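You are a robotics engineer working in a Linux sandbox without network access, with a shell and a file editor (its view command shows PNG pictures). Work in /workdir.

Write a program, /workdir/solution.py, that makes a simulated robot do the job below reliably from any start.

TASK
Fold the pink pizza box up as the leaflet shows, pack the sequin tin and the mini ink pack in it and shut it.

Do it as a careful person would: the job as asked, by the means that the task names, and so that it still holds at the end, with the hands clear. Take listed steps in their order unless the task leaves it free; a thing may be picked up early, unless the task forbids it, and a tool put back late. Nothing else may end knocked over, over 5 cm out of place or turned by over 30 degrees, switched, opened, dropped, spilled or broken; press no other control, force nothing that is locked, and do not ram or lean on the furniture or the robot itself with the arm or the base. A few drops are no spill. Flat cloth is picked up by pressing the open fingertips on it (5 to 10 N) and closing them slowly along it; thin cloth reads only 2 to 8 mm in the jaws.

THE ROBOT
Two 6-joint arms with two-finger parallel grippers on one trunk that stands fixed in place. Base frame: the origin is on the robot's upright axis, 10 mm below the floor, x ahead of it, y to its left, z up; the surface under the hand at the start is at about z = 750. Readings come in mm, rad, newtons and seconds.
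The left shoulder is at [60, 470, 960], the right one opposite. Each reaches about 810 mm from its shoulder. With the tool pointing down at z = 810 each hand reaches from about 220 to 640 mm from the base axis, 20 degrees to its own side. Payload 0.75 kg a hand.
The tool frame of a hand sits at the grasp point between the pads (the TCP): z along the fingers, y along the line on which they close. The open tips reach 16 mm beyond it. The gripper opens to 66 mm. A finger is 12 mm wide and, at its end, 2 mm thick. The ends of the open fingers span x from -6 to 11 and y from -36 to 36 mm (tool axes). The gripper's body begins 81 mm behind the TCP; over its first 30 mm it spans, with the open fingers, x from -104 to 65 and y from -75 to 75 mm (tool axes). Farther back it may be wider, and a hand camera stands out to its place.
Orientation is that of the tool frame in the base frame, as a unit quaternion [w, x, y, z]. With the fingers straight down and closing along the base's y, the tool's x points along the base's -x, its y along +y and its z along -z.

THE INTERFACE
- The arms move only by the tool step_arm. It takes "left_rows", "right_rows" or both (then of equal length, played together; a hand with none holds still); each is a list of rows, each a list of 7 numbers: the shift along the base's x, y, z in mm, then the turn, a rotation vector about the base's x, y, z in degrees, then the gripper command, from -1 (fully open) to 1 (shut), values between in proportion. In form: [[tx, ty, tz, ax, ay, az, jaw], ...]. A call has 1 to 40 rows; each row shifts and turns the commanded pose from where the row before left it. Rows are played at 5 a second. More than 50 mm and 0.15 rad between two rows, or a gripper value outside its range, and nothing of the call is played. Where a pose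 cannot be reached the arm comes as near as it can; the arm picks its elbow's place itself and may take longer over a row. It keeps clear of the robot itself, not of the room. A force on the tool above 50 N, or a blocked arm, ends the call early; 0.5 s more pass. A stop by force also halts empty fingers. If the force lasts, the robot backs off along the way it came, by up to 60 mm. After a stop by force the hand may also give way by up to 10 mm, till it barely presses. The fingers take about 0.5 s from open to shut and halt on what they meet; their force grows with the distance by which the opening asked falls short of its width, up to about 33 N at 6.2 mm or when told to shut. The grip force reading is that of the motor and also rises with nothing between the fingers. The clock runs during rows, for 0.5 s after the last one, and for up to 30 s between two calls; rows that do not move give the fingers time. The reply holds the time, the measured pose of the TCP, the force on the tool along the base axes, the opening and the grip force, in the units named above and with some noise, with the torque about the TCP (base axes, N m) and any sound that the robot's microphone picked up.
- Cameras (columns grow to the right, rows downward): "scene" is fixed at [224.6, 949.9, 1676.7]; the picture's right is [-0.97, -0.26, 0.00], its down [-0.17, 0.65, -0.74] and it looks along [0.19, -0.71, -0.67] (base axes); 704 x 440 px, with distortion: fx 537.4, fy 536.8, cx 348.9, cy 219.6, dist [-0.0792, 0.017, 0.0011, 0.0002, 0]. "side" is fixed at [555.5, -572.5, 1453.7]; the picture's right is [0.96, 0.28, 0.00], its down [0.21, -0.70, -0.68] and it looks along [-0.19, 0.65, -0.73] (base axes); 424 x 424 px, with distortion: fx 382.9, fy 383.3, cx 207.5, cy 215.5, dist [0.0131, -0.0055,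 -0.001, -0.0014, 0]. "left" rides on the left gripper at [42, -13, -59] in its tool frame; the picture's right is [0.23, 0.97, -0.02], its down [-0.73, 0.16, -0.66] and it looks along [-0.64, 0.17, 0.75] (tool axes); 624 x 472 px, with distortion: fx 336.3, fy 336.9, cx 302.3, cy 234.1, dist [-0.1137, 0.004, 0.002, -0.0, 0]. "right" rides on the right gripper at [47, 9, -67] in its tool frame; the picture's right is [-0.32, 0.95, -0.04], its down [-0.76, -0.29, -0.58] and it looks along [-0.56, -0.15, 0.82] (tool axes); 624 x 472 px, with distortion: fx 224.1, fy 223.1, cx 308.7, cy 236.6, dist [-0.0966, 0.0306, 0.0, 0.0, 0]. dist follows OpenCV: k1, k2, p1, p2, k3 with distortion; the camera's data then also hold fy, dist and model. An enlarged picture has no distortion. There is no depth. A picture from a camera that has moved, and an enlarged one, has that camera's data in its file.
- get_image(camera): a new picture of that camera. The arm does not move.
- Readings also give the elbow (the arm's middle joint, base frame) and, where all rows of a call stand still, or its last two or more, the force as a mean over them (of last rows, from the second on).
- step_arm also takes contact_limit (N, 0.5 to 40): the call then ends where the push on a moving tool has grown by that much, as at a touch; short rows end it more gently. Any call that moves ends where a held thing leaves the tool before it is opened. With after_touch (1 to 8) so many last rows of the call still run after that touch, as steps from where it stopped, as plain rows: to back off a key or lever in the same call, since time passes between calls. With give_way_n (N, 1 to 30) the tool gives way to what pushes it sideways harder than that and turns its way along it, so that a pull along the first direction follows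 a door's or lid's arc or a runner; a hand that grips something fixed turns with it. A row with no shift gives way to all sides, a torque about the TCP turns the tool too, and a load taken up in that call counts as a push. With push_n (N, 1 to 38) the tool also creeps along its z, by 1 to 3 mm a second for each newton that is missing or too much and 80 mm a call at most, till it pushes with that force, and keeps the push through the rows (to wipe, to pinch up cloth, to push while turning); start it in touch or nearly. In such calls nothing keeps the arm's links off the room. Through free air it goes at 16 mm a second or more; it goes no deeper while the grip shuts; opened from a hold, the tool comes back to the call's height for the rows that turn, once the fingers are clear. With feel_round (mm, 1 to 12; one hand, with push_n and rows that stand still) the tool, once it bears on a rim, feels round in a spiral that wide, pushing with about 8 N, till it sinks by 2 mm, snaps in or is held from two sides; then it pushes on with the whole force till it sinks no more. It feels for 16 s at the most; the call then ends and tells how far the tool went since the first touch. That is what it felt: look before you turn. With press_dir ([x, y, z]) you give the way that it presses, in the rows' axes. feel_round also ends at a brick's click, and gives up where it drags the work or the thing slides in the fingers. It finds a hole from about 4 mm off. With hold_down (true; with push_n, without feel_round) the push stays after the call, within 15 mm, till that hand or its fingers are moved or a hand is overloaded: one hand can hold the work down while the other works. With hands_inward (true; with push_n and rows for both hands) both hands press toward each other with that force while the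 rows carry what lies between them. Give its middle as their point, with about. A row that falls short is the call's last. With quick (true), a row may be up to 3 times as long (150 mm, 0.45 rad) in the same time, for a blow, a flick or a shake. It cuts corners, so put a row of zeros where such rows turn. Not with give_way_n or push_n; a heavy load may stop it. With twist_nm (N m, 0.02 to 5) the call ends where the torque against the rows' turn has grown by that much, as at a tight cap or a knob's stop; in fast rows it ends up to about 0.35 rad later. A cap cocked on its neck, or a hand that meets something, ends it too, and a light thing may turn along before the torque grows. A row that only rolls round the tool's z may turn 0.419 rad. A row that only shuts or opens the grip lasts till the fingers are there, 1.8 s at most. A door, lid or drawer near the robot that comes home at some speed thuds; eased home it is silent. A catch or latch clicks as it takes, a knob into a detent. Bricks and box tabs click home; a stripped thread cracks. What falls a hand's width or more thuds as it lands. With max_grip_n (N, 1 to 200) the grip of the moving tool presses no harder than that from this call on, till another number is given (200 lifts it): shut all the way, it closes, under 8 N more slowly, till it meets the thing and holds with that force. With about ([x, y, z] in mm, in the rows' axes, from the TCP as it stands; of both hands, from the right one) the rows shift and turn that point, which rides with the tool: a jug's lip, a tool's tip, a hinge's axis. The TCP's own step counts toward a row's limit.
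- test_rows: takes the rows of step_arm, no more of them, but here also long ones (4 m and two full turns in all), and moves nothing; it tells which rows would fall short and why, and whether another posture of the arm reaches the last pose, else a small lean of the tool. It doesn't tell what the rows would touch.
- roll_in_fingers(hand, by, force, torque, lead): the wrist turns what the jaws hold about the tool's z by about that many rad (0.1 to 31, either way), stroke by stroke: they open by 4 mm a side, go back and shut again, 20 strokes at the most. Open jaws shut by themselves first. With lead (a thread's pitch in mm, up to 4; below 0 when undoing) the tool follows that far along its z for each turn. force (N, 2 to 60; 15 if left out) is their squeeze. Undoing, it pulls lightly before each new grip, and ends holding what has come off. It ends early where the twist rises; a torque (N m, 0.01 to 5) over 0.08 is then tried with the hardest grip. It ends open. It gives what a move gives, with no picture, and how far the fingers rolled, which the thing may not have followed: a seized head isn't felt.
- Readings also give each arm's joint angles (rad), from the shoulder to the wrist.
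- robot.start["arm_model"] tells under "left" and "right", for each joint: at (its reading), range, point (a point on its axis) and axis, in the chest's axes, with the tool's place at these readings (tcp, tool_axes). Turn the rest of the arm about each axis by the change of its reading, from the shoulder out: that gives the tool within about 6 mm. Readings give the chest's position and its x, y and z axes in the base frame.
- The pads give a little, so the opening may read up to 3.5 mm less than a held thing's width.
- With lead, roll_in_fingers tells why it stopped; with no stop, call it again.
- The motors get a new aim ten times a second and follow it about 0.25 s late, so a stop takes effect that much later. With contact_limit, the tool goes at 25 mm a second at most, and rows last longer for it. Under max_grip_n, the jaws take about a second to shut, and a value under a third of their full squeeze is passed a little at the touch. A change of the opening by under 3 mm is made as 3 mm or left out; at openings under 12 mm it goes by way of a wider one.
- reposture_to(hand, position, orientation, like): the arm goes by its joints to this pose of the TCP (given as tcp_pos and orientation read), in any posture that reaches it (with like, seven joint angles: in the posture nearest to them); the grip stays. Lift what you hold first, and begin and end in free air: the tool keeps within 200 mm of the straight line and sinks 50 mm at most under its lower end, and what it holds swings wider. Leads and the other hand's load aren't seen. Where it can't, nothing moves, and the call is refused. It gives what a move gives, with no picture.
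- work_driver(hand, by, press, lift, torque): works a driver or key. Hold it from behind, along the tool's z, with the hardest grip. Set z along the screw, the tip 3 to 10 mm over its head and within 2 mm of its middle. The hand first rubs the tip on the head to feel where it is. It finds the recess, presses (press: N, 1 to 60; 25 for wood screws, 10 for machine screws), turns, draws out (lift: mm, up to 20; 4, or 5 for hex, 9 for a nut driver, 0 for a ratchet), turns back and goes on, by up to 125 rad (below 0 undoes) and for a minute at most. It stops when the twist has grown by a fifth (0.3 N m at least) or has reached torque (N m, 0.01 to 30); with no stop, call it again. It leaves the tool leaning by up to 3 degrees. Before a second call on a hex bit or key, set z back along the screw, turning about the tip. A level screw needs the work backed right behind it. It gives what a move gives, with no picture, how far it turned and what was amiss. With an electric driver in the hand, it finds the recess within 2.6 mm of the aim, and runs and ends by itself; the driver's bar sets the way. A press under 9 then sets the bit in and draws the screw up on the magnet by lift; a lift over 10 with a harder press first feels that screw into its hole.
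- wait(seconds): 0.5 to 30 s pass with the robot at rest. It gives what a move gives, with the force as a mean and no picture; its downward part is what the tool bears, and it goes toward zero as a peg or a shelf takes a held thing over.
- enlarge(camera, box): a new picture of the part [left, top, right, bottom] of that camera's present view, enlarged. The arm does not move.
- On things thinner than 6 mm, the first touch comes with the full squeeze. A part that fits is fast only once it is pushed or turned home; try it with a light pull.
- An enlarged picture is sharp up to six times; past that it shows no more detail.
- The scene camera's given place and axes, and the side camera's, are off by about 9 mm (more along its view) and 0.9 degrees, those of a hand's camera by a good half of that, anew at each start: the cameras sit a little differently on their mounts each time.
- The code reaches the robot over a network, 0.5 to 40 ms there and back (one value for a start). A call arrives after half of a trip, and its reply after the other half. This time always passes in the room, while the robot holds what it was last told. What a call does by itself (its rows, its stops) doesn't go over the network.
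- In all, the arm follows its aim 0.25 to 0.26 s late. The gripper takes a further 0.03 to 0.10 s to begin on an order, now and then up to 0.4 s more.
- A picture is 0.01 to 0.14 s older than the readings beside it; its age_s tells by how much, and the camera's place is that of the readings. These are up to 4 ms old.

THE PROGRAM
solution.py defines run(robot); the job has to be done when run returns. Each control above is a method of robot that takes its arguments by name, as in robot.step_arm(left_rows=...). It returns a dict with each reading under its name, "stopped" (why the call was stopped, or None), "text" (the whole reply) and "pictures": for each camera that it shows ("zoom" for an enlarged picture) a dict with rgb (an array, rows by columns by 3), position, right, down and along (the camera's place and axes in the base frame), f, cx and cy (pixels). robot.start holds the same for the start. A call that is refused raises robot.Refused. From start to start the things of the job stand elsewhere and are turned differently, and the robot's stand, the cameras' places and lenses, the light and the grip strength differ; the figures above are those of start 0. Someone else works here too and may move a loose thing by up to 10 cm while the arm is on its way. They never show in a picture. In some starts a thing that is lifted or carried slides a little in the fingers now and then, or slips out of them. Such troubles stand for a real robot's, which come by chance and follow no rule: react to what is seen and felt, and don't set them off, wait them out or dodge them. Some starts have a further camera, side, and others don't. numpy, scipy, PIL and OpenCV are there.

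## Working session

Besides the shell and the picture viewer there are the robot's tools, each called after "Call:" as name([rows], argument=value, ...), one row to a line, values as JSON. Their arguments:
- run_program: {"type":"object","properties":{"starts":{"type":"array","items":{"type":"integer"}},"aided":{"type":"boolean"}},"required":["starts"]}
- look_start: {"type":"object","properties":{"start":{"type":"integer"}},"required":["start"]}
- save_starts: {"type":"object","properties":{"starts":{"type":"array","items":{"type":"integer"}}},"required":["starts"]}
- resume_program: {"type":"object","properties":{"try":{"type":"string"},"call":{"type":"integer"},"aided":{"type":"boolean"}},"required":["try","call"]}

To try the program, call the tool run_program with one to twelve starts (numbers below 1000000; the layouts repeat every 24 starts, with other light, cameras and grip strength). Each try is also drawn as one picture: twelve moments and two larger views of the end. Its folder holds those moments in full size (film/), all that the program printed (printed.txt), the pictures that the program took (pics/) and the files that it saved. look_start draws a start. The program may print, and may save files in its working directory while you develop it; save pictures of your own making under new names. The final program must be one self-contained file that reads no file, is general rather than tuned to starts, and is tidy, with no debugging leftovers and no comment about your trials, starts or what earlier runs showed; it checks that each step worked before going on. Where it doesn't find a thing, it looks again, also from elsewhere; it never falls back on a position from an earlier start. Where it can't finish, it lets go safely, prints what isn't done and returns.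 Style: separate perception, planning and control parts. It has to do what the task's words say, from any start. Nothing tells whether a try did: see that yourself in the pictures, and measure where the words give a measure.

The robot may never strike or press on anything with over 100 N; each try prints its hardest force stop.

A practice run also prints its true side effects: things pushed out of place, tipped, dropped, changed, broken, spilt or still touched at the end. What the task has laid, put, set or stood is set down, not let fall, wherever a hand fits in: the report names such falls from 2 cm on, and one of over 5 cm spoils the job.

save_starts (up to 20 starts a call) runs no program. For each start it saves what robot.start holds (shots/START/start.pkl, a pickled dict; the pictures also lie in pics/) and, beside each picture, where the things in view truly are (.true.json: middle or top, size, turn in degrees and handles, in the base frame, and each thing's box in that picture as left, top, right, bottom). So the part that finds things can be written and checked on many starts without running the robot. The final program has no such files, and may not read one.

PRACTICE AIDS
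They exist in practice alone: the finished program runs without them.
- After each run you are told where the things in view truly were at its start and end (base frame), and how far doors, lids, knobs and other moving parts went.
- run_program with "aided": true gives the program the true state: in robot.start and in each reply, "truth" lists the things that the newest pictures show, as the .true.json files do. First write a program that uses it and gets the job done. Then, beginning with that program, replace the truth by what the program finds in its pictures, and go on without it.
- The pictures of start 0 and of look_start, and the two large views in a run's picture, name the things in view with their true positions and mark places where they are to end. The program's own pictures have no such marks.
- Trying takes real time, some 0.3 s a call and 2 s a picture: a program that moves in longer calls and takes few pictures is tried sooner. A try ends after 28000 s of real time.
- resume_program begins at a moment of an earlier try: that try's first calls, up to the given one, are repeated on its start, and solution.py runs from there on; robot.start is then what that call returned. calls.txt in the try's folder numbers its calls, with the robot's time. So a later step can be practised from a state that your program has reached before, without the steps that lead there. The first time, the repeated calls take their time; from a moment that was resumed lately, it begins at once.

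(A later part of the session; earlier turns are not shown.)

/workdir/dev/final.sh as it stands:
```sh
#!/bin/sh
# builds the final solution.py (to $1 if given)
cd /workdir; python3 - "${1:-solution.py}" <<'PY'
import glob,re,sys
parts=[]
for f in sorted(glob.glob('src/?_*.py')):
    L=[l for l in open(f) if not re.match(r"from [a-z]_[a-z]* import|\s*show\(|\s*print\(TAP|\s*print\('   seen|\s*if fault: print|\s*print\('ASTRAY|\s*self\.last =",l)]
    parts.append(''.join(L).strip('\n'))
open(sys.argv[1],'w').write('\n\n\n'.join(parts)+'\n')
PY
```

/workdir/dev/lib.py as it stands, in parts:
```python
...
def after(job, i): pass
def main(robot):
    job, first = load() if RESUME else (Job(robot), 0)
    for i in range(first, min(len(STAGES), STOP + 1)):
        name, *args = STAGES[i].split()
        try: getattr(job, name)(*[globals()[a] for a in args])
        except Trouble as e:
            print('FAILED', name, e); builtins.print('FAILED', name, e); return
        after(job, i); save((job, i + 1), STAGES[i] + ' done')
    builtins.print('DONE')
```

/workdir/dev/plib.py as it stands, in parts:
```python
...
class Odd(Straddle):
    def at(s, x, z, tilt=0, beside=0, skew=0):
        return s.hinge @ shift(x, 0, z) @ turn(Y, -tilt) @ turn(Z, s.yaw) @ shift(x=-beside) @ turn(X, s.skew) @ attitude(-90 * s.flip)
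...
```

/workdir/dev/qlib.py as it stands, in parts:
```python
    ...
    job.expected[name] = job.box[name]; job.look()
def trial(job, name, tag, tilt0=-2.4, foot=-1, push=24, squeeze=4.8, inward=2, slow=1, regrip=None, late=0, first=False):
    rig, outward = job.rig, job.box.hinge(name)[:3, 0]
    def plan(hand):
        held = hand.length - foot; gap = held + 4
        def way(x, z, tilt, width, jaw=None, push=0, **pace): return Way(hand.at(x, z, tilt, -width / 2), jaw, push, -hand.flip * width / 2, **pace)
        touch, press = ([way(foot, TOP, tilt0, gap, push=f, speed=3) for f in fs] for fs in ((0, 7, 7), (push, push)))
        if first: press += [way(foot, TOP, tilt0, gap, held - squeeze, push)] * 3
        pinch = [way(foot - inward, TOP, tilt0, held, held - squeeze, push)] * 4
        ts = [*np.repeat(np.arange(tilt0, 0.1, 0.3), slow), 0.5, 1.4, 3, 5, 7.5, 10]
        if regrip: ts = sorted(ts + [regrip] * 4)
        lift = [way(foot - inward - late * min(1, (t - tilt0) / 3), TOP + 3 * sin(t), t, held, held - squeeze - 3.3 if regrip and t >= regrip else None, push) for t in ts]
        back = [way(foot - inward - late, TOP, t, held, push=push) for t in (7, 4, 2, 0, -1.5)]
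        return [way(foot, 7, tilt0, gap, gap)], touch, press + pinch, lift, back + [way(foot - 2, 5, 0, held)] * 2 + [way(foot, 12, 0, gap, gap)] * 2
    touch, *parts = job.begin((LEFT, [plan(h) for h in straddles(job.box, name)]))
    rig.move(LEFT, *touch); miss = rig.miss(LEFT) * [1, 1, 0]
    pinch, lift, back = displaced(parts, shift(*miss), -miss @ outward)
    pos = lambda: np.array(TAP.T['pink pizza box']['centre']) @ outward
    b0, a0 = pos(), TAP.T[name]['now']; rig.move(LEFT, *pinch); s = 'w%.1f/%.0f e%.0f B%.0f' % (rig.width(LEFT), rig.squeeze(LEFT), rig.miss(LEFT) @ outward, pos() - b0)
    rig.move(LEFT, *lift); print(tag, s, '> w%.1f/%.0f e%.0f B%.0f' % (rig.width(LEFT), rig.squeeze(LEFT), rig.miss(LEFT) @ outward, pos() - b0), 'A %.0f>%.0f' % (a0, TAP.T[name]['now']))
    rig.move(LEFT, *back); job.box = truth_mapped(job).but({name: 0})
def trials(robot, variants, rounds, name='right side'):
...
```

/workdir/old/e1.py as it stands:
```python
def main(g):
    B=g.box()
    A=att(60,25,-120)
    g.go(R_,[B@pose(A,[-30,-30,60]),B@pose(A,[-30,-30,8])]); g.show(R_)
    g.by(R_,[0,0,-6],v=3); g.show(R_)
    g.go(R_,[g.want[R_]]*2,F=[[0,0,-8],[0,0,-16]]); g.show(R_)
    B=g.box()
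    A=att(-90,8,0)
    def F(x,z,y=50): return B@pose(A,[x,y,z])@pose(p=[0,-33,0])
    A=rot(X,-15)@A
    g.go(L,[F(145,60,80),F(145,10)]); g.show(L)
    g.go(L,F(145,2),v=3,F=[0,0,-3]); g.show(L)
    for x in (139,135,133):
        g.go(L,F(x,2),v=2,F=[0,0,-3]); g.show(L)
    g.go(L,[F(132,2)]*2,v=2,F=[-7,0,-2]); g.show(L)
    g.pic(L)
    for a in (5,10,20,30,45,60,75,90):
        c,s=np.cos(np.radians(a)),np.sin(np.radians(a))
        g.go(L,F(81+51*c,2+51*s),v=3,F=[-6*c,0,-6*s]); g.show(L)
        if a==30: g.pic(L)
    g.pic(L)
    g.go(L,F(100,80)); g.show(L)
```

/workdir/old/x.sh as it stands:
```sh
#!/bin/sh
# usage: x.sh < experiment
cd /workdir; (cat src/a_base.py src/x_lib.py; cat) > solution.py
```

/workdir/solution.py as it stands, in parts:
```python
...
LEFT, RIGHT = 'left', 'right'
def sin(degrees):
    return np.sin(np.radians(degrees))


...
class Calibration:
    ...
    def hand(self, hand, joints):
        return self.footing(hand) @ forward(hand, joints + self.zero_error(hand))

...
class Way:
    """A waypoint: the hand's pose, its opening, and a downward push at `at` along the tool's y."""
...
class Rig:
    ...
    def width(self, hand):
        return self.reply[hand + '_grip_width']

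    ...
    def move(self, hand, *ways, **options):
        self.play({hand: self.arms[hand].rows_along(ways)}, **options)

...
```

```bash
cd /workdir; cut -c1-160 runs/095_start265/dev.txt | head -60; cat dev/calls.py dev/ld.py; cat dev/hooks.py | head -90; cat dev/e1.py dev/x.sh
```

```text
72  item ST [0.85, 0.73, 0.81, 0.86] err -2.7 0.3 0.3 w-2.6 in box -70 -260 24
72  item MIP [0.84, 0.51, 0.71, 0.71] err -3.0 1.5 1.5 w0.2 in box -156 -205 27
[73 survey]
  margins -16 11
base w53.3/13 e2 B0 > w53.1/12 e2 B0 A -0>13
  margins -16 10
slow w51.2/13 e1 B0 > w51.0/12 e0 B0 A 1>14
  margins -16 10
regrip w53.5/9 e1 B0 > w50.5/9 e2 B-1 A 1>14
  margins -16 11
FAULT 110 stopped in row 5 (left hand): the force on the tool passed its limit at 54 N (the readings
push stopped in row 5 (left hand): the force on the tool passed its limit at 54 N (the readings are from after the stop); the commanded pose is now the measured
  margins -16 10
inward w51.7/14 e4 B0 > w51.2/11 e4 B-1 A 0>13
  margins -17 13
late w49.8/6 e-0 B0 > w49.8/5 e4 B0 A 1>12
  margins -17 11
big w50.7/13 e1 B0 > w50.4/13 e1 B0 A 1>13
  margins -17 12
first w51.7/9 e2 B0 > w51.4/9 e1 B0 A 1>14
  margins -17 13
base w51.9/10 e2 B0 > w51.7/9 e2 B0 A 1>14
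  margins -18 15
slow w51.2/6 e2 B0 > w51.0/5 e2 B0 A 1>14
  margins -17 12
regrip w55.7/10 e2 B0 > w49.0/0 e3 B-4 A 1>0
  margins -19 17
FAULT 194 stopped in row 5 (left hand): the force on the tool passed its limit at 54 N (the readings
push stopped in row 5 (left hand): the force on the tool passed its limit at 54 N (the readings are from after the stop); the commanded pose is now the measured
  margins -19 17
inward w52.4/13 e4 B0 > w51.9/12 e5 B0 A 0>14
  margins -20 19
late w51.1/10 e-1 B0 > w50.8/8 e3 B0 A 1>14
  margins -20 20
big w51.1/10 e2 B0 > w50.8/9 e2 B0 A 1>14
  margins -20 19
first w52.6/13 e2 B0 > w52.4/12 e2 B0 A 1>14
  margins -20 20
base w51.7/10 e1 B0 > w51.4/9 e1 B0 A 1>14
  margins -21 22
slow w51.4/5 e3 B0 > w51.1/4 e2 B0 A 1>13
  margins -20 19
regrip w53.5/8 e2 B0 > w50.8/8 e3 B0 A 1>14
  margins -21 22
push w51.7/10 e2 B0 > w51.2/8 e2 B0 A 1>14
  margins -21 23
inward w52.5/13 e4 B0 > w52.1/12 e5 B0 A 1>14
  margins -23 25
late w52.1/10 e-0 B0 > w51.8/8 e4 B0 A 1>14
  margins -23 25
big w52.5/13 e2 B-1 > w52.2/13 e2 B-1 A 1>14
  margins -25 30
first w52.9/10 e2 B0 > w52.6/9 e2 B0 A 1>14
  margins -25 32
base w51.9/10 e2 B0 > w51.7/9 e1 B0 A 1>14
  margins -25 32
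slow w53.1/8 e3 B0 > w52.6/7 e2 B0 A 1>14
  margins -26 34
regrip w54.5/9 e2 B0 > w51.4/12 e3 B0 A 1>14
  margins -27 37
"""calls.py RUN hand names a-b c-d: per call readings"""
import sys,pickle,glob,numpy as np
run,hand,names=sys.argv[1:4]
log=pickle.load(open(glob.glob(f'/workdir/runs/{run}/log.pkl')[0],'rb'))
ab=lambda n:''.join(w[0] for w in n.replace('pink pizza box ','').split()).upper()
for rg in sys.argv[4:]:
    a,b=map(int,rg.split('-'))
    for i in range(a,b+1):
        n,k,r=log[i]
        if hand+'_force' not in r: continue
        T={ab(t['name']):t for t in r.get('truth',[])}
        rows=k.get(hand+'_rows')
        print(i,n[:4],rows and (len(rows),round(33*(1-rows[-1][6]),1)),'w',r[hand+'_grip_width'],r[hand+'_grip_force'],'p',r[hand+'_tcp_pos'],'F',np.round(r[hand+'_force']),[T[x]['now'] for x in names.split(',') if x in T],T.get('PPB',{}).get('centre'),T.get('PPB',{}).get('yaw'),T.get('PPB',{}).get('tilt'))
    print()
"""ld(run, k=0): k-th saved Job of an aided run, with the dev build's code in globals"""
import sys,glob,os
src=open('/workdir/solution.py').read(); G={'__name__':'sol'}; exec(src,G); globals().update({k:v for k,v in G.items() if k not in('print','__name__')})
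def ld(run,k=0):
    fs=sorted(glob.glob(f'/workdir/runs/{run}/state*.pkl'),key=lambda f:int(f.split('state')[1][:-4]))
    (job,_),_=G['_U'](open(fs[k],'rb')).load(); job.space.slips=0; job.space.packed=getattr(job.space,'packed',[]); return job

# ---------------- dev hooks (never part of the final program)
import pickle, glob, time, sys, traceback, builtins
np.set_printoptions(precision=1, suppress=True, linewidth=220)
RESUME = None; STOP = 99; FIX = False; LOUD = False
def print(*a):
    with open('dev.txt', 'a') as f: builtins.print(*a, file=f)
    if LOUD: builtins.print(*a)
def f0(a): return ' '.join('%.0f' % x for x in np.ravel(a))
def f1(a): return ' '.join('%.1f' % x for x in np.ravel(a))
def ab(n): return ''.join(w[0] for w in n.split()).upper()
class Tap:
    def __init__(s, robot):
        s._r = robot; s.start = robot.start; s.Refused = robot.Refused; s.log = [('start', {}, robot.start)]; s.n0 = 0; s.T = {}; s.upd(robot.start); s.notes = []
    def upd(s, r):
        for t in r.get('truth', []): s.T[t['name'].replace('pink pizza box ', '')] = t
    @property
    def n(s): return s.n0 + len(s.log) - 1
    def __getattr__(s, n):
        def f(**k):
            r = getattr(s._r, n)(**k); s.log.append((n, k, r)); s.upd(r)
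            for key in r:
                if not key.startswith(('left_', 'right_', 'chest', 'time', 'text', 'stopped', 'truth', 'pictures', 'taken', 'stops')) and 'allow a turn' not in key and n != 'enlarge': print(s.n, key, r[key])
            return r
        return f
TAP = None
def true_box(z):
    b = TAP.T['pink pizza box']
    return Box({'x': b['centre'][0], 'y': b['centre'][1], 'z': z, 'yaw': b['yaw'], **{n: TAP.T[n]['now'] for n in HINGES if n in TAP.T}})
LAST = {}
def truth_line():
    if 'pink pizza box' not in TAP.T: return ''
    b = TAP.T['pink pizza box']; new = {n: TAP.T[n]['now'] for n in HINGES if n in TAP.T and abs(TAP.T[n]['now'] - LAST.get(n, 0)) > 2.5}; LAST.update(new)
    return 'B ' + f0([*b['centre'][:2], b['yaw']]) + (' t%d' % b['tilt'] if b['tilt'] else '') + ' ' + ' '.join(f"{ab(n)}{a:.0f}" for n, a in new.items())
def show(rig, h, tag='', B=np.eye(4)):
    M, C = rig.where(h), rig.target(h)
    print(TAP.n, tag, 'e', f0(B[:3, :3].T @ (M[:3, 3] - C[:3, 3])), 'F%.0f' % np.linalg.norm(rig.reply[h + '_force']), 'w%.1f/%.0f' % (rig.width(h), rig.squeeze(h)), truth_line())
class _P(pickle.Pickler):
    def persistent_id(s, o):
        for n in ('TAP', 'TIN', 'INK_PACK'):
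            if o is globals()[n]: return n
        if isinstance(o, type) and globals().get(o.__name__) is o and o.__module__ == __name__: return o.__name__
class _U(pickle.Unpickler):
    def persistent_load(s, p): return globals()[p]
def save(state, tag=''):
    for v in state[0].eyes.wide.values(): v.logs = v.pink = v.light = v.robot = v.rgb = None
    with open(f'state{TAP.n}.pkl', 'wb') as f: _P(f).dump((state, TAP.T))
    print('[%d %s]' % (TAP.n, tag))
def load():
    global RESUME
    if isinstance(RESUME, list): RESUME = min(RESUME, key=lambda r: abs(TAP.start['time'] - float([l for l in open(f'/workdir/runs/{r[0]}/calls.txt') if l.startswith(f'{r[1]} ')][0].split()[1])))
    state, T = _U(open(glob.glob(f'/workdir/runs/{RESUME[0]}/state{RESUME[1]}.pkl')[0], 'rb')).load()
    TAP.n0 = RESUME[1]; TAP.T = {**T, **TAP.T}
    return state
def run(robot):
    global TAP
    TAP = Tap(robot)
    try: main(TAP)
    except Exception: print(traceback.format_exc()); builtins.print(traceback.format_exc()[-200:])
    finally: pickle.dump(TAP.log, open('log.pkl', 'wb')); _P(open('notes.pkl', 'wb')).dump(TAP.notes)
#!/bin/sh
# usage: x.sh < experiment   (builds a dev solution.py)
cd /workdir; (cat src/?_*.py | grep -v '^from [a-z]_[a-z]* import'; cat dev/hooks.py dev/lib.py; cat) > solution.py
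```

```bash
cd /workdir; for d in runs/069_* runs/070_* runs/076_* runs/084_* runs/087_* runs/091_* runs/093_*; do [ -f $d/dev.txt ] && echo -n "$(basename $d):$(grep -c 'pinch' $d/dev.txt) "; done; echo; grep -v "look q" runs/093_start271/dev.txt | cut -c1-170 | head -60
```

```text
069_start10:3 069_start121:7 069_start21:5 069_start24:5 069_start28:3 069_start3:6 069_start30:3 069_start31:4 069_start32:0 069_start33:4 069_start47:5 069_start98:8 070_start100:5 070_start101:4 070_start107:17 070_start108:4 070_start109:6 070_start110:3 070_start111:4 070_start112:6 070_start114:4 070_start115:4 070_start30:3 070_start32:4 076_start107:21 076_start108:13 076_start109:5 076_start115:4 076_start127:4 076_start138:5 076_start145:6 076_start157:5 084_start240:4 084_start243:0 084_start246:3 084_start248:3 087_start254:0 091_start101:3 091_start108:7 091_start112:5 091_start138:0 091_start157:2 091_start248:2 091_start265:9 093_start271:15 
72  item ST [0.2, 0.88, -0.2, 0.88] err 4.0 -2.1 3.4 w-1.8 in box -24 -409 26
72  item MIP [0.75, 0.75, 0.21, 0.64] err 1.9 -2.2 0.7 w0.1 in box -71 -331 24
[73 survey done]
  move to 290 140 -3 drag m-99
  move to 290 140 -4 drag m-99
  move to 289 94 2 shove m-99
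116 pinch -2.4,-1.0 e 2 0 -1 F24 w50.2/7 B 282 83 -1 
117 peak e 1 6 -5 F22 w46.1/0 B 280 84 0 
132 pinch -2.7,-1.9 e 3 2 -1 F23 w52.5/2 B 277 83 0 
133 peak e -0 4 -3 F20 w49.9/0 B 276 83 0 
148 pinch -2.0,-1.9 e 2 -0 -1 F25 w51.6/7 B 275 83 0 
149 peak e -1 3 -5 F20 w47.3/0 B 272 85 1 
164 pinch -2.3,-1.8 e 3 1 -1 F24 w52.2/8 B 271 85 1 
165 peak e -1 3 -4 F19 w47.8/0 B 269 86 2 
180 pinch -2.6,-1.3 e 2 2 -1 F23 w50.2/4 B 268 86 2 
FAULT 181 stopped in row 16 (left hand): the held thing left the tool; the commanded pose is now the
184 peak e 0 4 -4 F22 w47.0/0 B 265 87 2 
199 pinch -2.9,-2.2 e 3 2 -1 F16 w48.4/6 B 266 87 3 
200 peak e 1 6 -5 F19 w47.3/0 B 264 88 3 
215 pinch -3.2,-4.4 e 6 2 -1 F23 w50.8/1 B 263 87 3 
229 pinch -2.5,-4.4 e 3 2 -1 F16 w53.9/4 B 258 88 3 
230 peak e 1 4 -4 F19 w50.5/0 B 257 88 4 
245 pinch -2.8,-2.7 e 4 1 -1 F19 w50.8/2 B 258 88 4 
259 pinch -2.1,-2.7 e 2 1 -1 F21 w52.8/7 B 254 89 4 
260 peak e 0 4 -4 F18 w48.7/0 B 252 90 4 
275 pinch -2.4,-1.8 e 3 0 -1 F22 w52.2/7 B 252 90 4 
276 peak e -0 4 -4 F19 w48.4/0 B 249 91 5 
  margins 17 36 36 3
291 pinch -2.7,-1.3 e 3 3 -1 F18 w50.5/4 B 248 91 6 
292 peak e -0 5 -4 F18 w47.6/0 B 245 93 6 RS3
  move to 246 115 13 shove m-1
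  move to 290 120 10 drag m-10
  move to 290 120 10 drag m-6
  margins 9 36 43 -2
343 pinch -3.0,-1.9 e 4 2 -1 F20 w48.4/0 B 246 118 10 
  move to 290 120 10 drag m-7
  margins 15 36 46 2
369 pinch -2.3,-1.9 e 3 1 -1 F22 w51.0/4 B 249 119 9 
370 peak e -0 5 -5 F18 w48.1/0 B 245 120 10 RS7
  margins 8 36 43 -2
385 pinch -2.6,-2.2 e 1 2 -1 F18 w50.5/4 B 243 120 10 
386 peak e -1 4 -4 F18 w49.3/0 B 240 121 11 RS48
  margins 1 38 -8
401 crease right side e 1 -1 3 F11 w0.9/33 B 240 121 10 t1 RS99
  margins 2 -7
419 left hand out of reach, approached as far as the arm can row 28 (row 28: the arm would meet the robot's body; short by 4.0 mm and 0.07 rad)
FAULT 419 left hand out of reach, approached as far as the arm can
Trying again: left hand out of reach, approached as far as the arm can
  margins -26 -39
Trying again: the left hand has no room for its work
FAILED fold_side_walls the right side does not stay up
```

```bash
cd /workdir/dev; python3 - <<'E'
s=open('qlib.py').read()
s=s.replace("late=0, first=False):","late=0, first=False, skew=0, flips=(1, -1)):")
s=s.replace("return Way(hand.at(x, z, tilt, -width / 2), jaw, push, -hand.flip * width / 2, **pace)","return Way(hand.at(x, z + 6 * abs(sin(skew)), tilt, -width / 2, skew), jaw, push, -hand.flip * width / 2, **pace)")
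s=s.replace("rig.move(LEFT, *pinch); s = 'w%.1f/%.0f e%.0f B%.0f' % (rig.width(LEFT),","rig.move(LEFT, *pinch); s = 'F%.0f w%.1f/%.0f e%.0f B%.0f' % (np.linalg.norm(rig.reply['left_force']), rig.width(LEFT),")
open('qlib.py','w').write(s)
open('e96.py','w').write(s+'''
def main(robot):
    trials(robot, dict(base={}, s12=dict(skew=12), sm12=dict(skew=-12), s25=dict(skew=25), sm25=dict(skew=-25), t35=dict(tilt0=-3.5), p30=dict(push=30), p30i4=dict(push=30, inward=4, squeeze=3.5), soft=dict(squeeze=2.8, inward=3)), 4)
''')
E
./x.sh < e96.py; python3 -c "
exec(open('/workdir/solution.py').read())"; grep -n skew plib.py | head
```

```text
9:    def at(s, x, z, tilt=0, beside=0, skew=0):
10:        return s.hinge @ shift(x, 0, z) @ turn(Y, -tilt) @ turn(Z, s.yaw) @ shift(x=-beside) @ turn(X, s.skew) @ attitude(-90 * s.flip)
11:def trial(job, name, tilt=-2.2, push=26, squeeze=4.8, inward=2, foot=2.5, skew=0, yaw=0, flip=0, along=0, top=7, fast=0):
15:    hand = Odd(job.box, name, straddles(job.box, name)[first ^ flip].flip, along); hand.yaw, hand.skew = yaw, skew
```

Call:
run_program(starts=[271,107,108], aided=true)

```text
start 271: the program ran to its end; ended at 716 s after 452 calls; force stops 0; side effects: the hand isn't clear of swap box; picture: runs/096_start271/film.png
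truly, at the start (base frame, mm): pink pizza box middle [365.0, 43.0, 741.0], turned -3.0 degrees; sequin tin middle [318.0, -362.0, 756.0], turned -56.0 degrees; pink pizza box inside top [365.0, 45.0, 742.0], turned -3.0 degrees; mini ink pack middle [277.0, -282.0, 756.0], turned 89.0 degrees; pink pizza box left front ear middle [253.0, -42.0, 741.0], turned to -0.0 degrees (shut 90.0, open 0.0); pink pizza box left side middle [258.0, 50.0, 741.0], turned to -0.0 degrees (shut 90.0, open 0.0); pink pizza box front wall middle [359.0, -47.0, 741.0], turned to -0.0 degrees (shut 90.0, open 0.0); pink pizza box wall top middle [358.0, -76.0, 741.0], turned to -0.0 degrees (shut 90.0, open 0.0); pink pizza box inner wall middle [356.0, -103.0, 741.0], turned to 0.0 degrees (shut 90.0, open 0.0); pink pizza box left back ear middle [263.0, 139.0, 741.0], turned to 0.0 degrees (shut 90.0, open 0.0); pink pizza box back wall middle [370.0, 134.0, 741.0], turned to -0.0 degrees (shut 90.0, open 0.0); pink pizza box right front ear middle [466.0, -54.0, 741.0], turned to -0.0 degrees (shut 90.0, open 0.0); pink pizza box right side middle [471.0, 37.0, 741.0], turned to -0.0 degrees (shut 90.0, open 0.0); pink pizza box right back ear middle [476.0, 127.0, 741.0], turned to 0.0 degrees (shut 90.0, open 0.0); pink pizza box left lid wing middle [278.0, 230.0, 741.0], turned to 0.0 degrees (shut 90.0, open 0.0); pink pizza box lid middle [375.0, 221.0, 741.0], turned to 0.0 degrees (shut 90.0, open 0.0)
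truly, at the end (base frame, mm): pink pizza box middle [269.0, 132.0, 741.0], turned 16.0 degrees; sequin tin middle [318.0, -362.0, 756.0], turned -56.0 degrees; pink pizza box inside top [268.0, 134.0, 742.0], turned 16.0 degrees; mini ink pack middle [277.0, -282.0, 756.0], turned 89.0 degrees; pink pizza box right side middle [372.0, 162.0, 741.0], turned to -0.1 degrees (shut 90.0, open 0.0); pink pizza box right front ear middle [396.0, 74.0, 741.0], turned to 0.1 degrees (shut 90.0, open 0.0); pink pizza box right back ear middle [347.0, 248.0, 741.0], turned to 0.3 degrees (shut 90.0, open 0.0); pink pizza box front wall middle [294.0, 45.0, 741.0], turned to 0.0 degrees (shut 90.0, open 0.0); pink pizza box back wall middle [244.0, 220.0, 741.0], turned to -0.0 degrees (shut 90.0, open 0.0); pink pizza box wall top middle [301.0, 18.0, 741.0], turned to -0.0 degrees (shut 90.0, open 0.0); pink pizza box inner wall middle [309.0, -9.0, 741.0], turned to 0.0 degrees (shut 90.0, open 0.0); pink pizza box right lid wing middle [313.0, 333.0, 741.0], turned to 0.1 degrees (shut 90.0, open 0.0); pink pizza box lid middle [220.0, 303.0, 741.0], turned to -0.0 degrees (shut 90.0, open 0.0); pink pizza box left side middle [166.0, 103.0, 741.0], turned to 0.0 degrees (shut 90.0, open 0.0); pink pizza box left front ear middle [191.0, 15.0, 741.0], turned to 0.0 degrees (shut 90.0, open 0.0); pink pizza box left back ear middle [141.0, 190.0, 741.0], turned to 0.1 degrees (shut 90.0, open 0.0)
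truly, parts that move: pink pizza box left front ear turns from 90 (shut) to 0 (open) degrees: -0 at the start, -0 to 0.1 on the way, 0 at the end; pink pizza box left side turns from 90 (shut) to 0 (open) degrees: -0 at the start, -0 to -0 on the way, 0 at the end; pink pizza box front wall turns from 90 (shut) to 0 (open) degrees: -0 at the start, -0 to 0.1 on the way, 0 at the end; pink pizza box wall top turns from 90 (shut) to 0 (open) degrees: -0 at the start, -0 to -0 on the way, -0 at the end; pink pizza box inner wall turns from 90 (shut) to 0 (open) degrees: 0 at the start, 0 to 0 on the way, 0 at the end; pink pizza box left back ear turns from 90 (shut) to 0 (open) degrees: 0 at the start, 0 to 0.1 on the way, 0.1 at the end; pink pizza box back wall turns from 90 (shut) to 0 (open) degrees: -0 at the start, -0 to -0 on the way, -0 at the end; pink pizza box right front ear turns from 90 (shut) to 0 (open) degrees: -0 at the start, -0 to 0.1 on the way, 0.1 at the end

start 107: the program ran to its end; ended at 623 s after 405 calls; force stops 0; side effects: the hand isn't clear of swap box; picture: runs/096_start107/film.png
truly, at the start (base frame, mm): pink pizza box middle [389.0, 116.0, 734.0], turned -20.0 degrees; sequin tin middle [299.0, -220.0, 750.0], turned 43.0 degrees; pink pizza box inside top [389.0, 117.0, 735.0], turned -20.0 degrees; mini ink pack middle [403.0, -251.0, 750.0], turned -15.0 degrees; pink pizza box left side middle [288.0, 152.0, 734.0], turned to -0.0 degrees (shut 90.0, open 0.0); pink pizza box left back ear middle [319.0, 237.0, 734.0], turned to 0.0 degrees (shut 90.0, open 0.0); pink pizza box left front ear middle [257.0, 66.0, 734.0], turned to -0.0 degrees (shut 90.0, open 0.0); pink pizza box back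 wall middle [419.0, 201.0, 734.0], turned to -0.0 degrees (shut 90.0, open 0.0); pink pizza box front wall middle [358.0, 30.0, 734.0], turned to -0.0 degrees (shut 90.0, open 0.0); pink pizza box wall top middle [348.0, 4.0, 734.0], turned to -0.0 degrees (shut 90.0, open 0.0); small project board middle [349.0, -252.0, 737.0], turned -116.0 degrees; pink pizza box inner wall middle [339.0, -23.0, 734.0], turned to 0.0 degrees (shut 90.0, open 0.0); pink pizza box left lid wing middle [359.0, 319.0, 734.0], turned to 0.0 degrees (shut 90.0, open 0.0); pink pizza box right side middle [489.0, 79.0, 734.0], turned to -0.0 degrees (shut 90.0, open 0.0); pink pizza box lid middle [449.0, 283.0, 734.0], turned to 0.0 degrees (shut 90.0, open 0.0); pink pizza box right back ear middle [520.0, 164.0, 734.0], turned to 0.0 degrees (shut 90.0, open 0.0)
truly, at the end (base frame, mm): pink pizza box middle [339.0, 134.0, 734.0], turned -16.0 degrees; sequin tin middle [299.0, -220.0, 750.0], turned 43.0 degrees; pink pizza box inside top [340.0, 136.0, 735.0], turned -16.0 degrees; mini ink pack middle [403.0, -251.0, 750.0], turned -15.0 degrees; pink pizza box right side middle [443.0, 106.0, 734.0], turned to -0.0 degrees (shut 90.0, open 0.0); pink pizza box right front ear middle [418.0, 18.0, 734.0], turned to 0.1 degrees (shut 90.0, open 0.0); pink pizza box right back ear middle [466.0, 192.0, 734.0], turned to 0.2 degrees (shut 90.0, open 0.0); pink pizza box front wall middle [315.0, 47.0, 734.0], turned to 0.3 degrees (shut 90.0, open 0.0); pink pizza box back wall middle [364.0, 222.0, 734.0], turned to -0.0 degrees (shut 90.0, open 0.0); pink pizza box wall top middle [307.0, 20.0, 734.0], turned to -0.0 degrees (shut 90.0, open 0.0); pink pizza box right lid wing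 middle [482.0, 283.0, 734.0], turned to 0.2 degrees (shut 90.0, open 0.0); pink pizza box inner wall middle [300.0, -7.0, 735.0], turned to -0.0 degrees (shut 90.0, open 0.0); pink pizza box lid middle [387.0, 306.0, 734.0], turned to 0.0 degrees (shut 90.0, open 0.0); pizza box leaflet middle [667.0, 87.0, 866.0], turned -104.0 degrees; pink pizza box left side middle [236.0, 163.0, 734.0], turned to 0.1 degrees (shut 90.0, open 0.0); pink pizza box left front ear middle [212.0, 75.0, 734.0], turned to 0.1 degrees (shut 90.0, open 0.0)
truly, parts that move: pink pizza box left side turns from 90 (shut) to 0 (open) degrees: -0 at the start, -0 to 0.1 on the way, 0.1 at the end; pink pizza box left back ear turns from 90 (shut) to 0 (open) degrees: 0 at the start, 0 to 0.1 on the way, 0.1 at the end; pink pizza box left front ear turns from 90 (shut) to 0 (open) degrees: -0 at the start, -0 to 0.1 on the way, 0.1 at the end; pink pizza box back wall turns from 90 (shut) to 0 (open) degrees: -0 at the start, -0 to -0 on the way, -0 at the end; pink pizza box front wall turns from 90 (shut) to 0 (open) degrees: -0 at the start, -0 to 0.4 on the way, 0.3 at the end; pink pizza box wall top turns from 90 (shut) to 0 (open) degrees: -0 at the start, -0 to -0 on the way, -0 at the end; pink pizza box inner wall turns from 90 (shut) to 0 (open) degrees: 0 at the start, 0 to 0 on the way, -0 at the end; pink pizza box left lid wing turns from 90 (shut) to 0 (open) degrees: 0 at the start, 0 to 0 on the way, 0 at the end

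start 108: the program ran to its end; ended at 627 s after 387 calls; force stops 0; side effects: swap box front is still touched; picture: runs/096_start108/film.png
truly, at the start (base frame, mm): pink pizza box middle [423.0, 35.0, 745.0], turned 17.0 degrees; sequin tin middle [403.0, -241.0, 760.0], turned -143.0 degrees; pink pizza box inside top [423.0, 36.0, 746.0], turned 17.0 degrees; mini ink pack middle [312.0, -253.0, 761.0], turned 52.0 degrees; small project board middle [362.0, -254.0, 748.0], turned 74.0 degrees; pink pizza box left back ear middle [294.0, 90.0, 745.0], turned to 0.0 degrees (shut 90.0, open 0.0); pink pizza box left side middle [321.0, 4.0, 745.0], turned to -0.0 degrees (shut 90.0, open 0.0); pink pizza box left lid wing middle [277.0, 180.0, 745.0], turned to 0.0 degrees (shut 90.0, open 0.0); pink pizza box inner wall middle [466.0, -105.0, 745.0], turned to 0.0 degrees (shut 90.0, open 0.0); pink pizza box back wall middle [396.0, 122.0, 745.0], turned to -0.0 degrees (shut 90.0, open 0.0); pink pizza box wall top middle [458.0, -79.0, 745.0], turned to 0.0 degrees (shut 90.0, open 0.0); pink pizza box left front ear middle [348.0, -84.0, 745.0], turned to -0.0 degrees (shut 90.0, open 0.0); pink pizza box lid middle [371.0, 205.0, 745.0], turned to -0.0 degrees (shut 90.0, open 0.0); pink pizza box front wall middle [450.0, -52.0, 745.0], turned to -0.0 degrees (shut 90.0, open 0.0); pink pizza box lid flap middle [346.0, 284.0, 745.0], turned to 0.0 degrees (shut 90.0, open 0.0); pink pizza box right back ear middle [498.0, 153.0, 745.0], turned to 0.0 degrees (shut 90.0, open 0.0)
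truly, at the end (base frame, mm): pink pizza box middle [184.0, 165.0, 93.0], turned 130.0 degrees; sequin tin middle [403.0, -241.0, 760.0], turned -143.0 degrees; pink pizza box inside top [184.0, 165.0, 91.0], turned 130.0 degrees; mini ink pack middle [312.0, -253.0, 761.0], turned 52.0 degrees; small project board middle [362.0, -254.0, 748.0], turned 74.0 degrees; grey tub middle [673.0, -434.0, 784.0], turned -104.0 degrees
truly, parts that move: pink pizza box left back ear turns from 90 (shut) to 0 (open) degrees: 0 at the start, 0 to 0 on the way, -0 at the end; pink pizza box left side turns from 90 (shut) to 0 (open) degrees: -0 at the start, -0 to -0 on the way, -0 at the end; pink pizza box left lid wing turns from 90 (shut) to 0 (open) degrees: 0 at the start, 0 to 0 on the way, -0 at the end; pink pizza box inner wall turns from 90 (shut) to 0 (open) degrees: 0 at the start, 0 to 0 on the way, -0 at the end; pink pizza box back wall turns from 90 (shut) to 0 (open) degrees: -0 at the start, -2.3 to 0.1 on the way, -1.4 at the end; pink pizza box wall top turns from 90 (shut) to 0 (open) degrees: 0 at the start, 0 to 0 on the way, -0 at the end; pink pizza box left front ear turns from 90 (shut) to 0 (open) degrees: -0 at the start, -0 to 0.2 on the way, 0 at the end; pink pizza box lid turns from 90 (shut) to 0 (open) degrees: -0 at the start, -1.1 to -0 on the way, -1.1 at the end
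```

```bash
cd /workdir; for s in 108 271 107; do echo "=== $s"; grep -v "margins\|FAULT.*held thing" runs/096_start$s/dev.txt | cut -c1-130 | tail -n +3; done
```

```text
=== 108
[69 survey]
  move to 406 78 17 shoveR m-99
83  look q0.86 1s B 405 85 16  | err  
base F30 w52.6/12 e3 B0 > w47.5/0 e1 B-2 A -0>1
s12 the left hand has no room for its work
sm12 F26 w50.0/5 e3 B-2 > w49.7/6 e1 B-2 A 0>12
s25 the left hand has no room for its work
sm25 F23 w50.0/6 e1 B-2 > w49.3/4 e-1 B-3 A 1>13
t35 F29 w50.4/2 e5 B0 > w50.0/1 e4 B-2 A 1>12
p30 F32 w54.4/16 e3 B0 > w51.8/8 e2 B-2 A 1>13
p30i4 F34 w55.4/10 e5 B-1 > w54.4/6 e4 B-3 A 1>14
soft F28 w51.8/5 e4 B-1 > w51.5/4 e1 B-2 A 1>14
base F20 w52.9/10 e2 B0 > w51.8/6 e1 B-2 A 1>14
s12 F30 w52.6/8 e3 B0 > w52.6/7 e3 B0 A 1>13
sm12 F23 w51.5/7 e1 B-1 > w50.8/6 e0 B-3 A 1>13
s25 the left hand has no room for its work
sm25 F22 w49.0/7 e2 B-1 > w48.6/6 e0 B-2 A 1>12
t35 F26 w51.1/2 e6 B-1 > w49.3/0 e4 B-2 A 0>0
p30 F29 w51.5/13 e2 B1 > w46.4/0 e0 B-1 A -0>0
p30i4 F29 w51.8/9 e4 B0 > w50.8/6 e3 B-1 A 0>12
soft F26 w50.4/4 e2 B0 > w50.0/3 e2 B0 A 1>12
base F21 w53.6/8 e3 B-1 > w52.6/5 e2 B-2 A 1>14
s12 F27 w52.6/9 e3 B0 > w52.2/8 e3 B0 A 1>14
sm12 F25 w52.2/8 e3 B-2 > w51.8/8 e2 B-2 A 1>14
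s25 F25 w52.6/12 e3 B0 > w51.8/10 e3 B0 A 1>13
sm25 F24 w52.6/9 e2 B-1 > w51.8/6 e1 B-2 A 1>13
t35 F21 w50.8/7 e4 B0 > w50.4/6 e3 B0 A 1>14
p30 F27 w53.6/12 e3 B0 > w53.3/11 e2 B0 A 1>14
p30i4 F30 w51.5/8 e4 B0 > w50.8/6 e4 B-0 A 1>14
soft F27 w53.6/9 e4 B0 > w53.3/8 e3 B-1 A 1>14
base F25 w49.0/0 e-0 B0 > w48.2/0 e-1 B0 A -0>-0
349 heard thud
s12 F21 w50.8/2 e7 B0 > w49.3/0 e6 B0 A -0>-0
sm12 the left hand has no room for its work
s25 the left hand has no room for its work
sm25 the left hand has no room for its work
t35 the left hand has no room for its work
p30 the left hand has no room for its work
p30i4 the left hand has no room for its work
soft the left hand has no room for its work
=== 271
[73 survey]
  move to 367 95 -3 shove m-99
85  look q0.95 1s B 368 97 -4  | err  
base F26 w52.5/4 e2 B-3 > w50.2/0 e-0 B-4 A 0>1
s12 F28 w51.0/3 e2 B-2 > w50.8/2 e-0 B-4 A -0>11
sm12 F23 w49.3/3 e1 B-2 > w47.6/0 e-5 B-5 A 1>0
s25 the left hand has no room for its work
sm25 F21 w46.1/3 e1 B-1 > w44.4/0 e-4 B-2 A 0>0
t35 F21 w49.0/1 e3 B-1 > w47.3/0 e-1 B-2 A -0>0
p30 F28 w51.3/4 e2 B-2 > w49.0/0 e-3 B-4 A -0>0
p30i4 F27 w50.5/3 e2 B-2 > w48.1/0 e-2 B-5 A -0>0
soft F24 w53.9/7 e2 B-1 > w50.8/0 e-1 B-4 A -0>0
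base F24 w49.6/3 e1 B-1 > w47.8/0 e0 B-1 A -0>0
s12 F19 w51.0/5 e2 B-1 > w48.7/0 e0 B-1 A -0>0
sm12 F19 w50.8/5 e1 B0 > w48.1/0 e-3 B-3 A -0>0
s25 F21 w50.8/9 e2 B0 > w50.5/8 e1 B0 A 0>12
sm25 F21 w48.7/5 e2 B0 > w48.7/5 e-1 B-2 A 1>11
t35 F22 w49.9/1 e5 B0 > w48.7/0 e1 B-2 A -0>0
p30 F26 w51.6/6 e1 B-2 > w49.0/0 e-2 B-5 A -0>0
p30i4 F25 w51.0/1 e2 B-2 > w49.3/0 e-1 B-4 A -0>0
soft F24 w52.5/3 e2 B-2 > w50.5/0 e-1 B-4 A -0>0
base F21 w49.6/4 e1 B-1 > w47.3/0 e-2 B-3 A -0>0
s12 F23 w49.0/4 e3 B1 > w49.0/4 e2 B-0 A -0>12
sm12 F20 w49.3/2 e1 B0 > w47.8/0 e-1 B-2 A 0>0
s25 F24 w48.4/3 e5 B2 > w46.4/0 e3 B2 A 0>0
sm25 F16 w49.0/0 e3 B-1 > w48.4/0 e-0 B-2 A 0>0
t35 F22 w49.3/2 e4 B1 > w47.8/0 e2 B0 A -0>0
p30 F19 w50.2/10 e1 B-2 > w48.4/0 e-0 B-3 A -0>0
p30i4 F24 w49.9/2 e3 B-1 > w47.8/0 e-1 B-3 A -0>0
soft F22 w51.0/1 e1 B-1 > w49.6/0 e-1 B-2 A -0>0
base F22 w51.9/6 e2 B-1 > w49.3/0 e-0 B-3 A -0>0
s12 F22 w50.5/5 e3 B0 > w50.2/5 e1 B-1 A 0>12
sm12 F20 w49.6/2 e1 B-2 > w48.1/0 e-0 B-3 A -0>0
s25 F22 w49.0/5 e4 B1 > w47.0/0 e2 B1 A -0>0
sm25 F18 w47.0/2 e1 B0 > w45.8/0 e-1 B0 A 0>0
t35 F22 w49.9/2 e5 B0 > w48.4/0 e2 B-1 A -0>0
p30 F22 w49.9/3 e1 B-2 > w47.8/0 e-0 B-2 A -0>0
p30i4 F25 w51.0/1 e2 B-2 > w49.6/0 e-1 B-4 A -0>0
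soft F21 w51.6/4 e3 B0 > w49.6/0 e-0 B-3 A -0>0
=== 107
[73 survey]
base F27 w48.5/4 e3 B0 > w48.5/3 e2 B-1 A 0>12
s12 the left hand has no room for its work
sm12 F26 w48.1/2 e2 B0 > w48.1/2 e1 B-1 A 1>12
s25 the left hand has no room for its work
sm25 F27 w50.0/7 e4 B1 > w49.6/7 e2 B0 A -0>12
t35 F27 w44.8/0 e5 B1 > w42.9/0 e1 B0 A -0>0
p30 F30 w52.2/11 e1 B0 > w51.8/11 e1 B0 A -0>13
p30i4 F31 w50.3/5 e3 B0 > w45.9/0 e-1 B-2 A 0>0
soft F26 w48.8/0 e3 B0 > w45.9/0 e2 B-1 A 0>0
base F23 w48.5/5 e2 B1 > w48.5/4 e2 B0 A 0>12
s12 the left hand has no room for its work
sm12 F24 w47.0/3 e2 B0 > w46.6/3 e1 B-1 A 0>12
s25 the left hand has no room for its work
sm25 F27 w47.7/3 e1 B0 > w43.7/0 e-2 B0 A 0>0
t35 F28 w46.6/0 e5 B0 > w45.5/0 e0 B-2 A -0>0
p30 F30 w52.5/11 e2 B0 > w52.2/11 e1 B-1 A 0>13
p30i4 F21 w51.4/7 e3 B0 > w45.5/0 e-1 B-2 A 0>0
soft F26 w51.8/3 e3 B0 > w51.4/2 e1 B-1 A 0>12
base F24 w47.7/3 e3 B1 > w44.4/0 e1 B1 A 0>0
s12 F25 w45.1/0 e2 B0 > w42.9/0 e1 B0 A 0>-0
sm12 F25 w48.5/3 e2 B0 > w48.1/2 e1 B0 A 0>12
s25 the left hand has no room for its work
sm25 F25 w47.7/2 e2 B0 > w44.0/0 e-0 B0 A 0>0
t35 F29 w46.6/0 e6 B-1 > w46.2/0 e1 B-2 A -0>0
p30 F28 w49.6/7 e1 B1 > w49.6/6 e1 B1 A 0>12
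p30i4 F31 w53.6/5 e4 B0 > w53.3/3 e1 B-3 A 1>14
soft F25 w50.0/2 e2 B0 > w50.0/2 e1 B-1 A 1>12
base F25 w51.8/6 e2 B0 > w51.4/6 e1 B-1 A 0>13
s12 F26 w48.1/2 e2 B0 > w48.1/2 e2 B0 A 0>12
sm12 F21 w48.5/6 e2 B1 > w48.5/5 e1 B0 A 0>12
s25 the left hand has no room for its work
sm25 F25 w47.4/3 e2 B0 > w43.7/0 e-2 B-1 A 0>0
t35 F14 w45.1/0 e5 B0 > w45.1/0 e0 B-1 A -0>0
p30 F26 w50.0/5 e1 B0 > w50.0/5 e1 B0 A 0>12
p30i4 F24 w50.0/11 e3 B0 > w50.0/9 e3 B-1 A 1>13
soft F23 w50.3/1 e3 B0 > w50.0/1 e3 B-1 A 0>12
```

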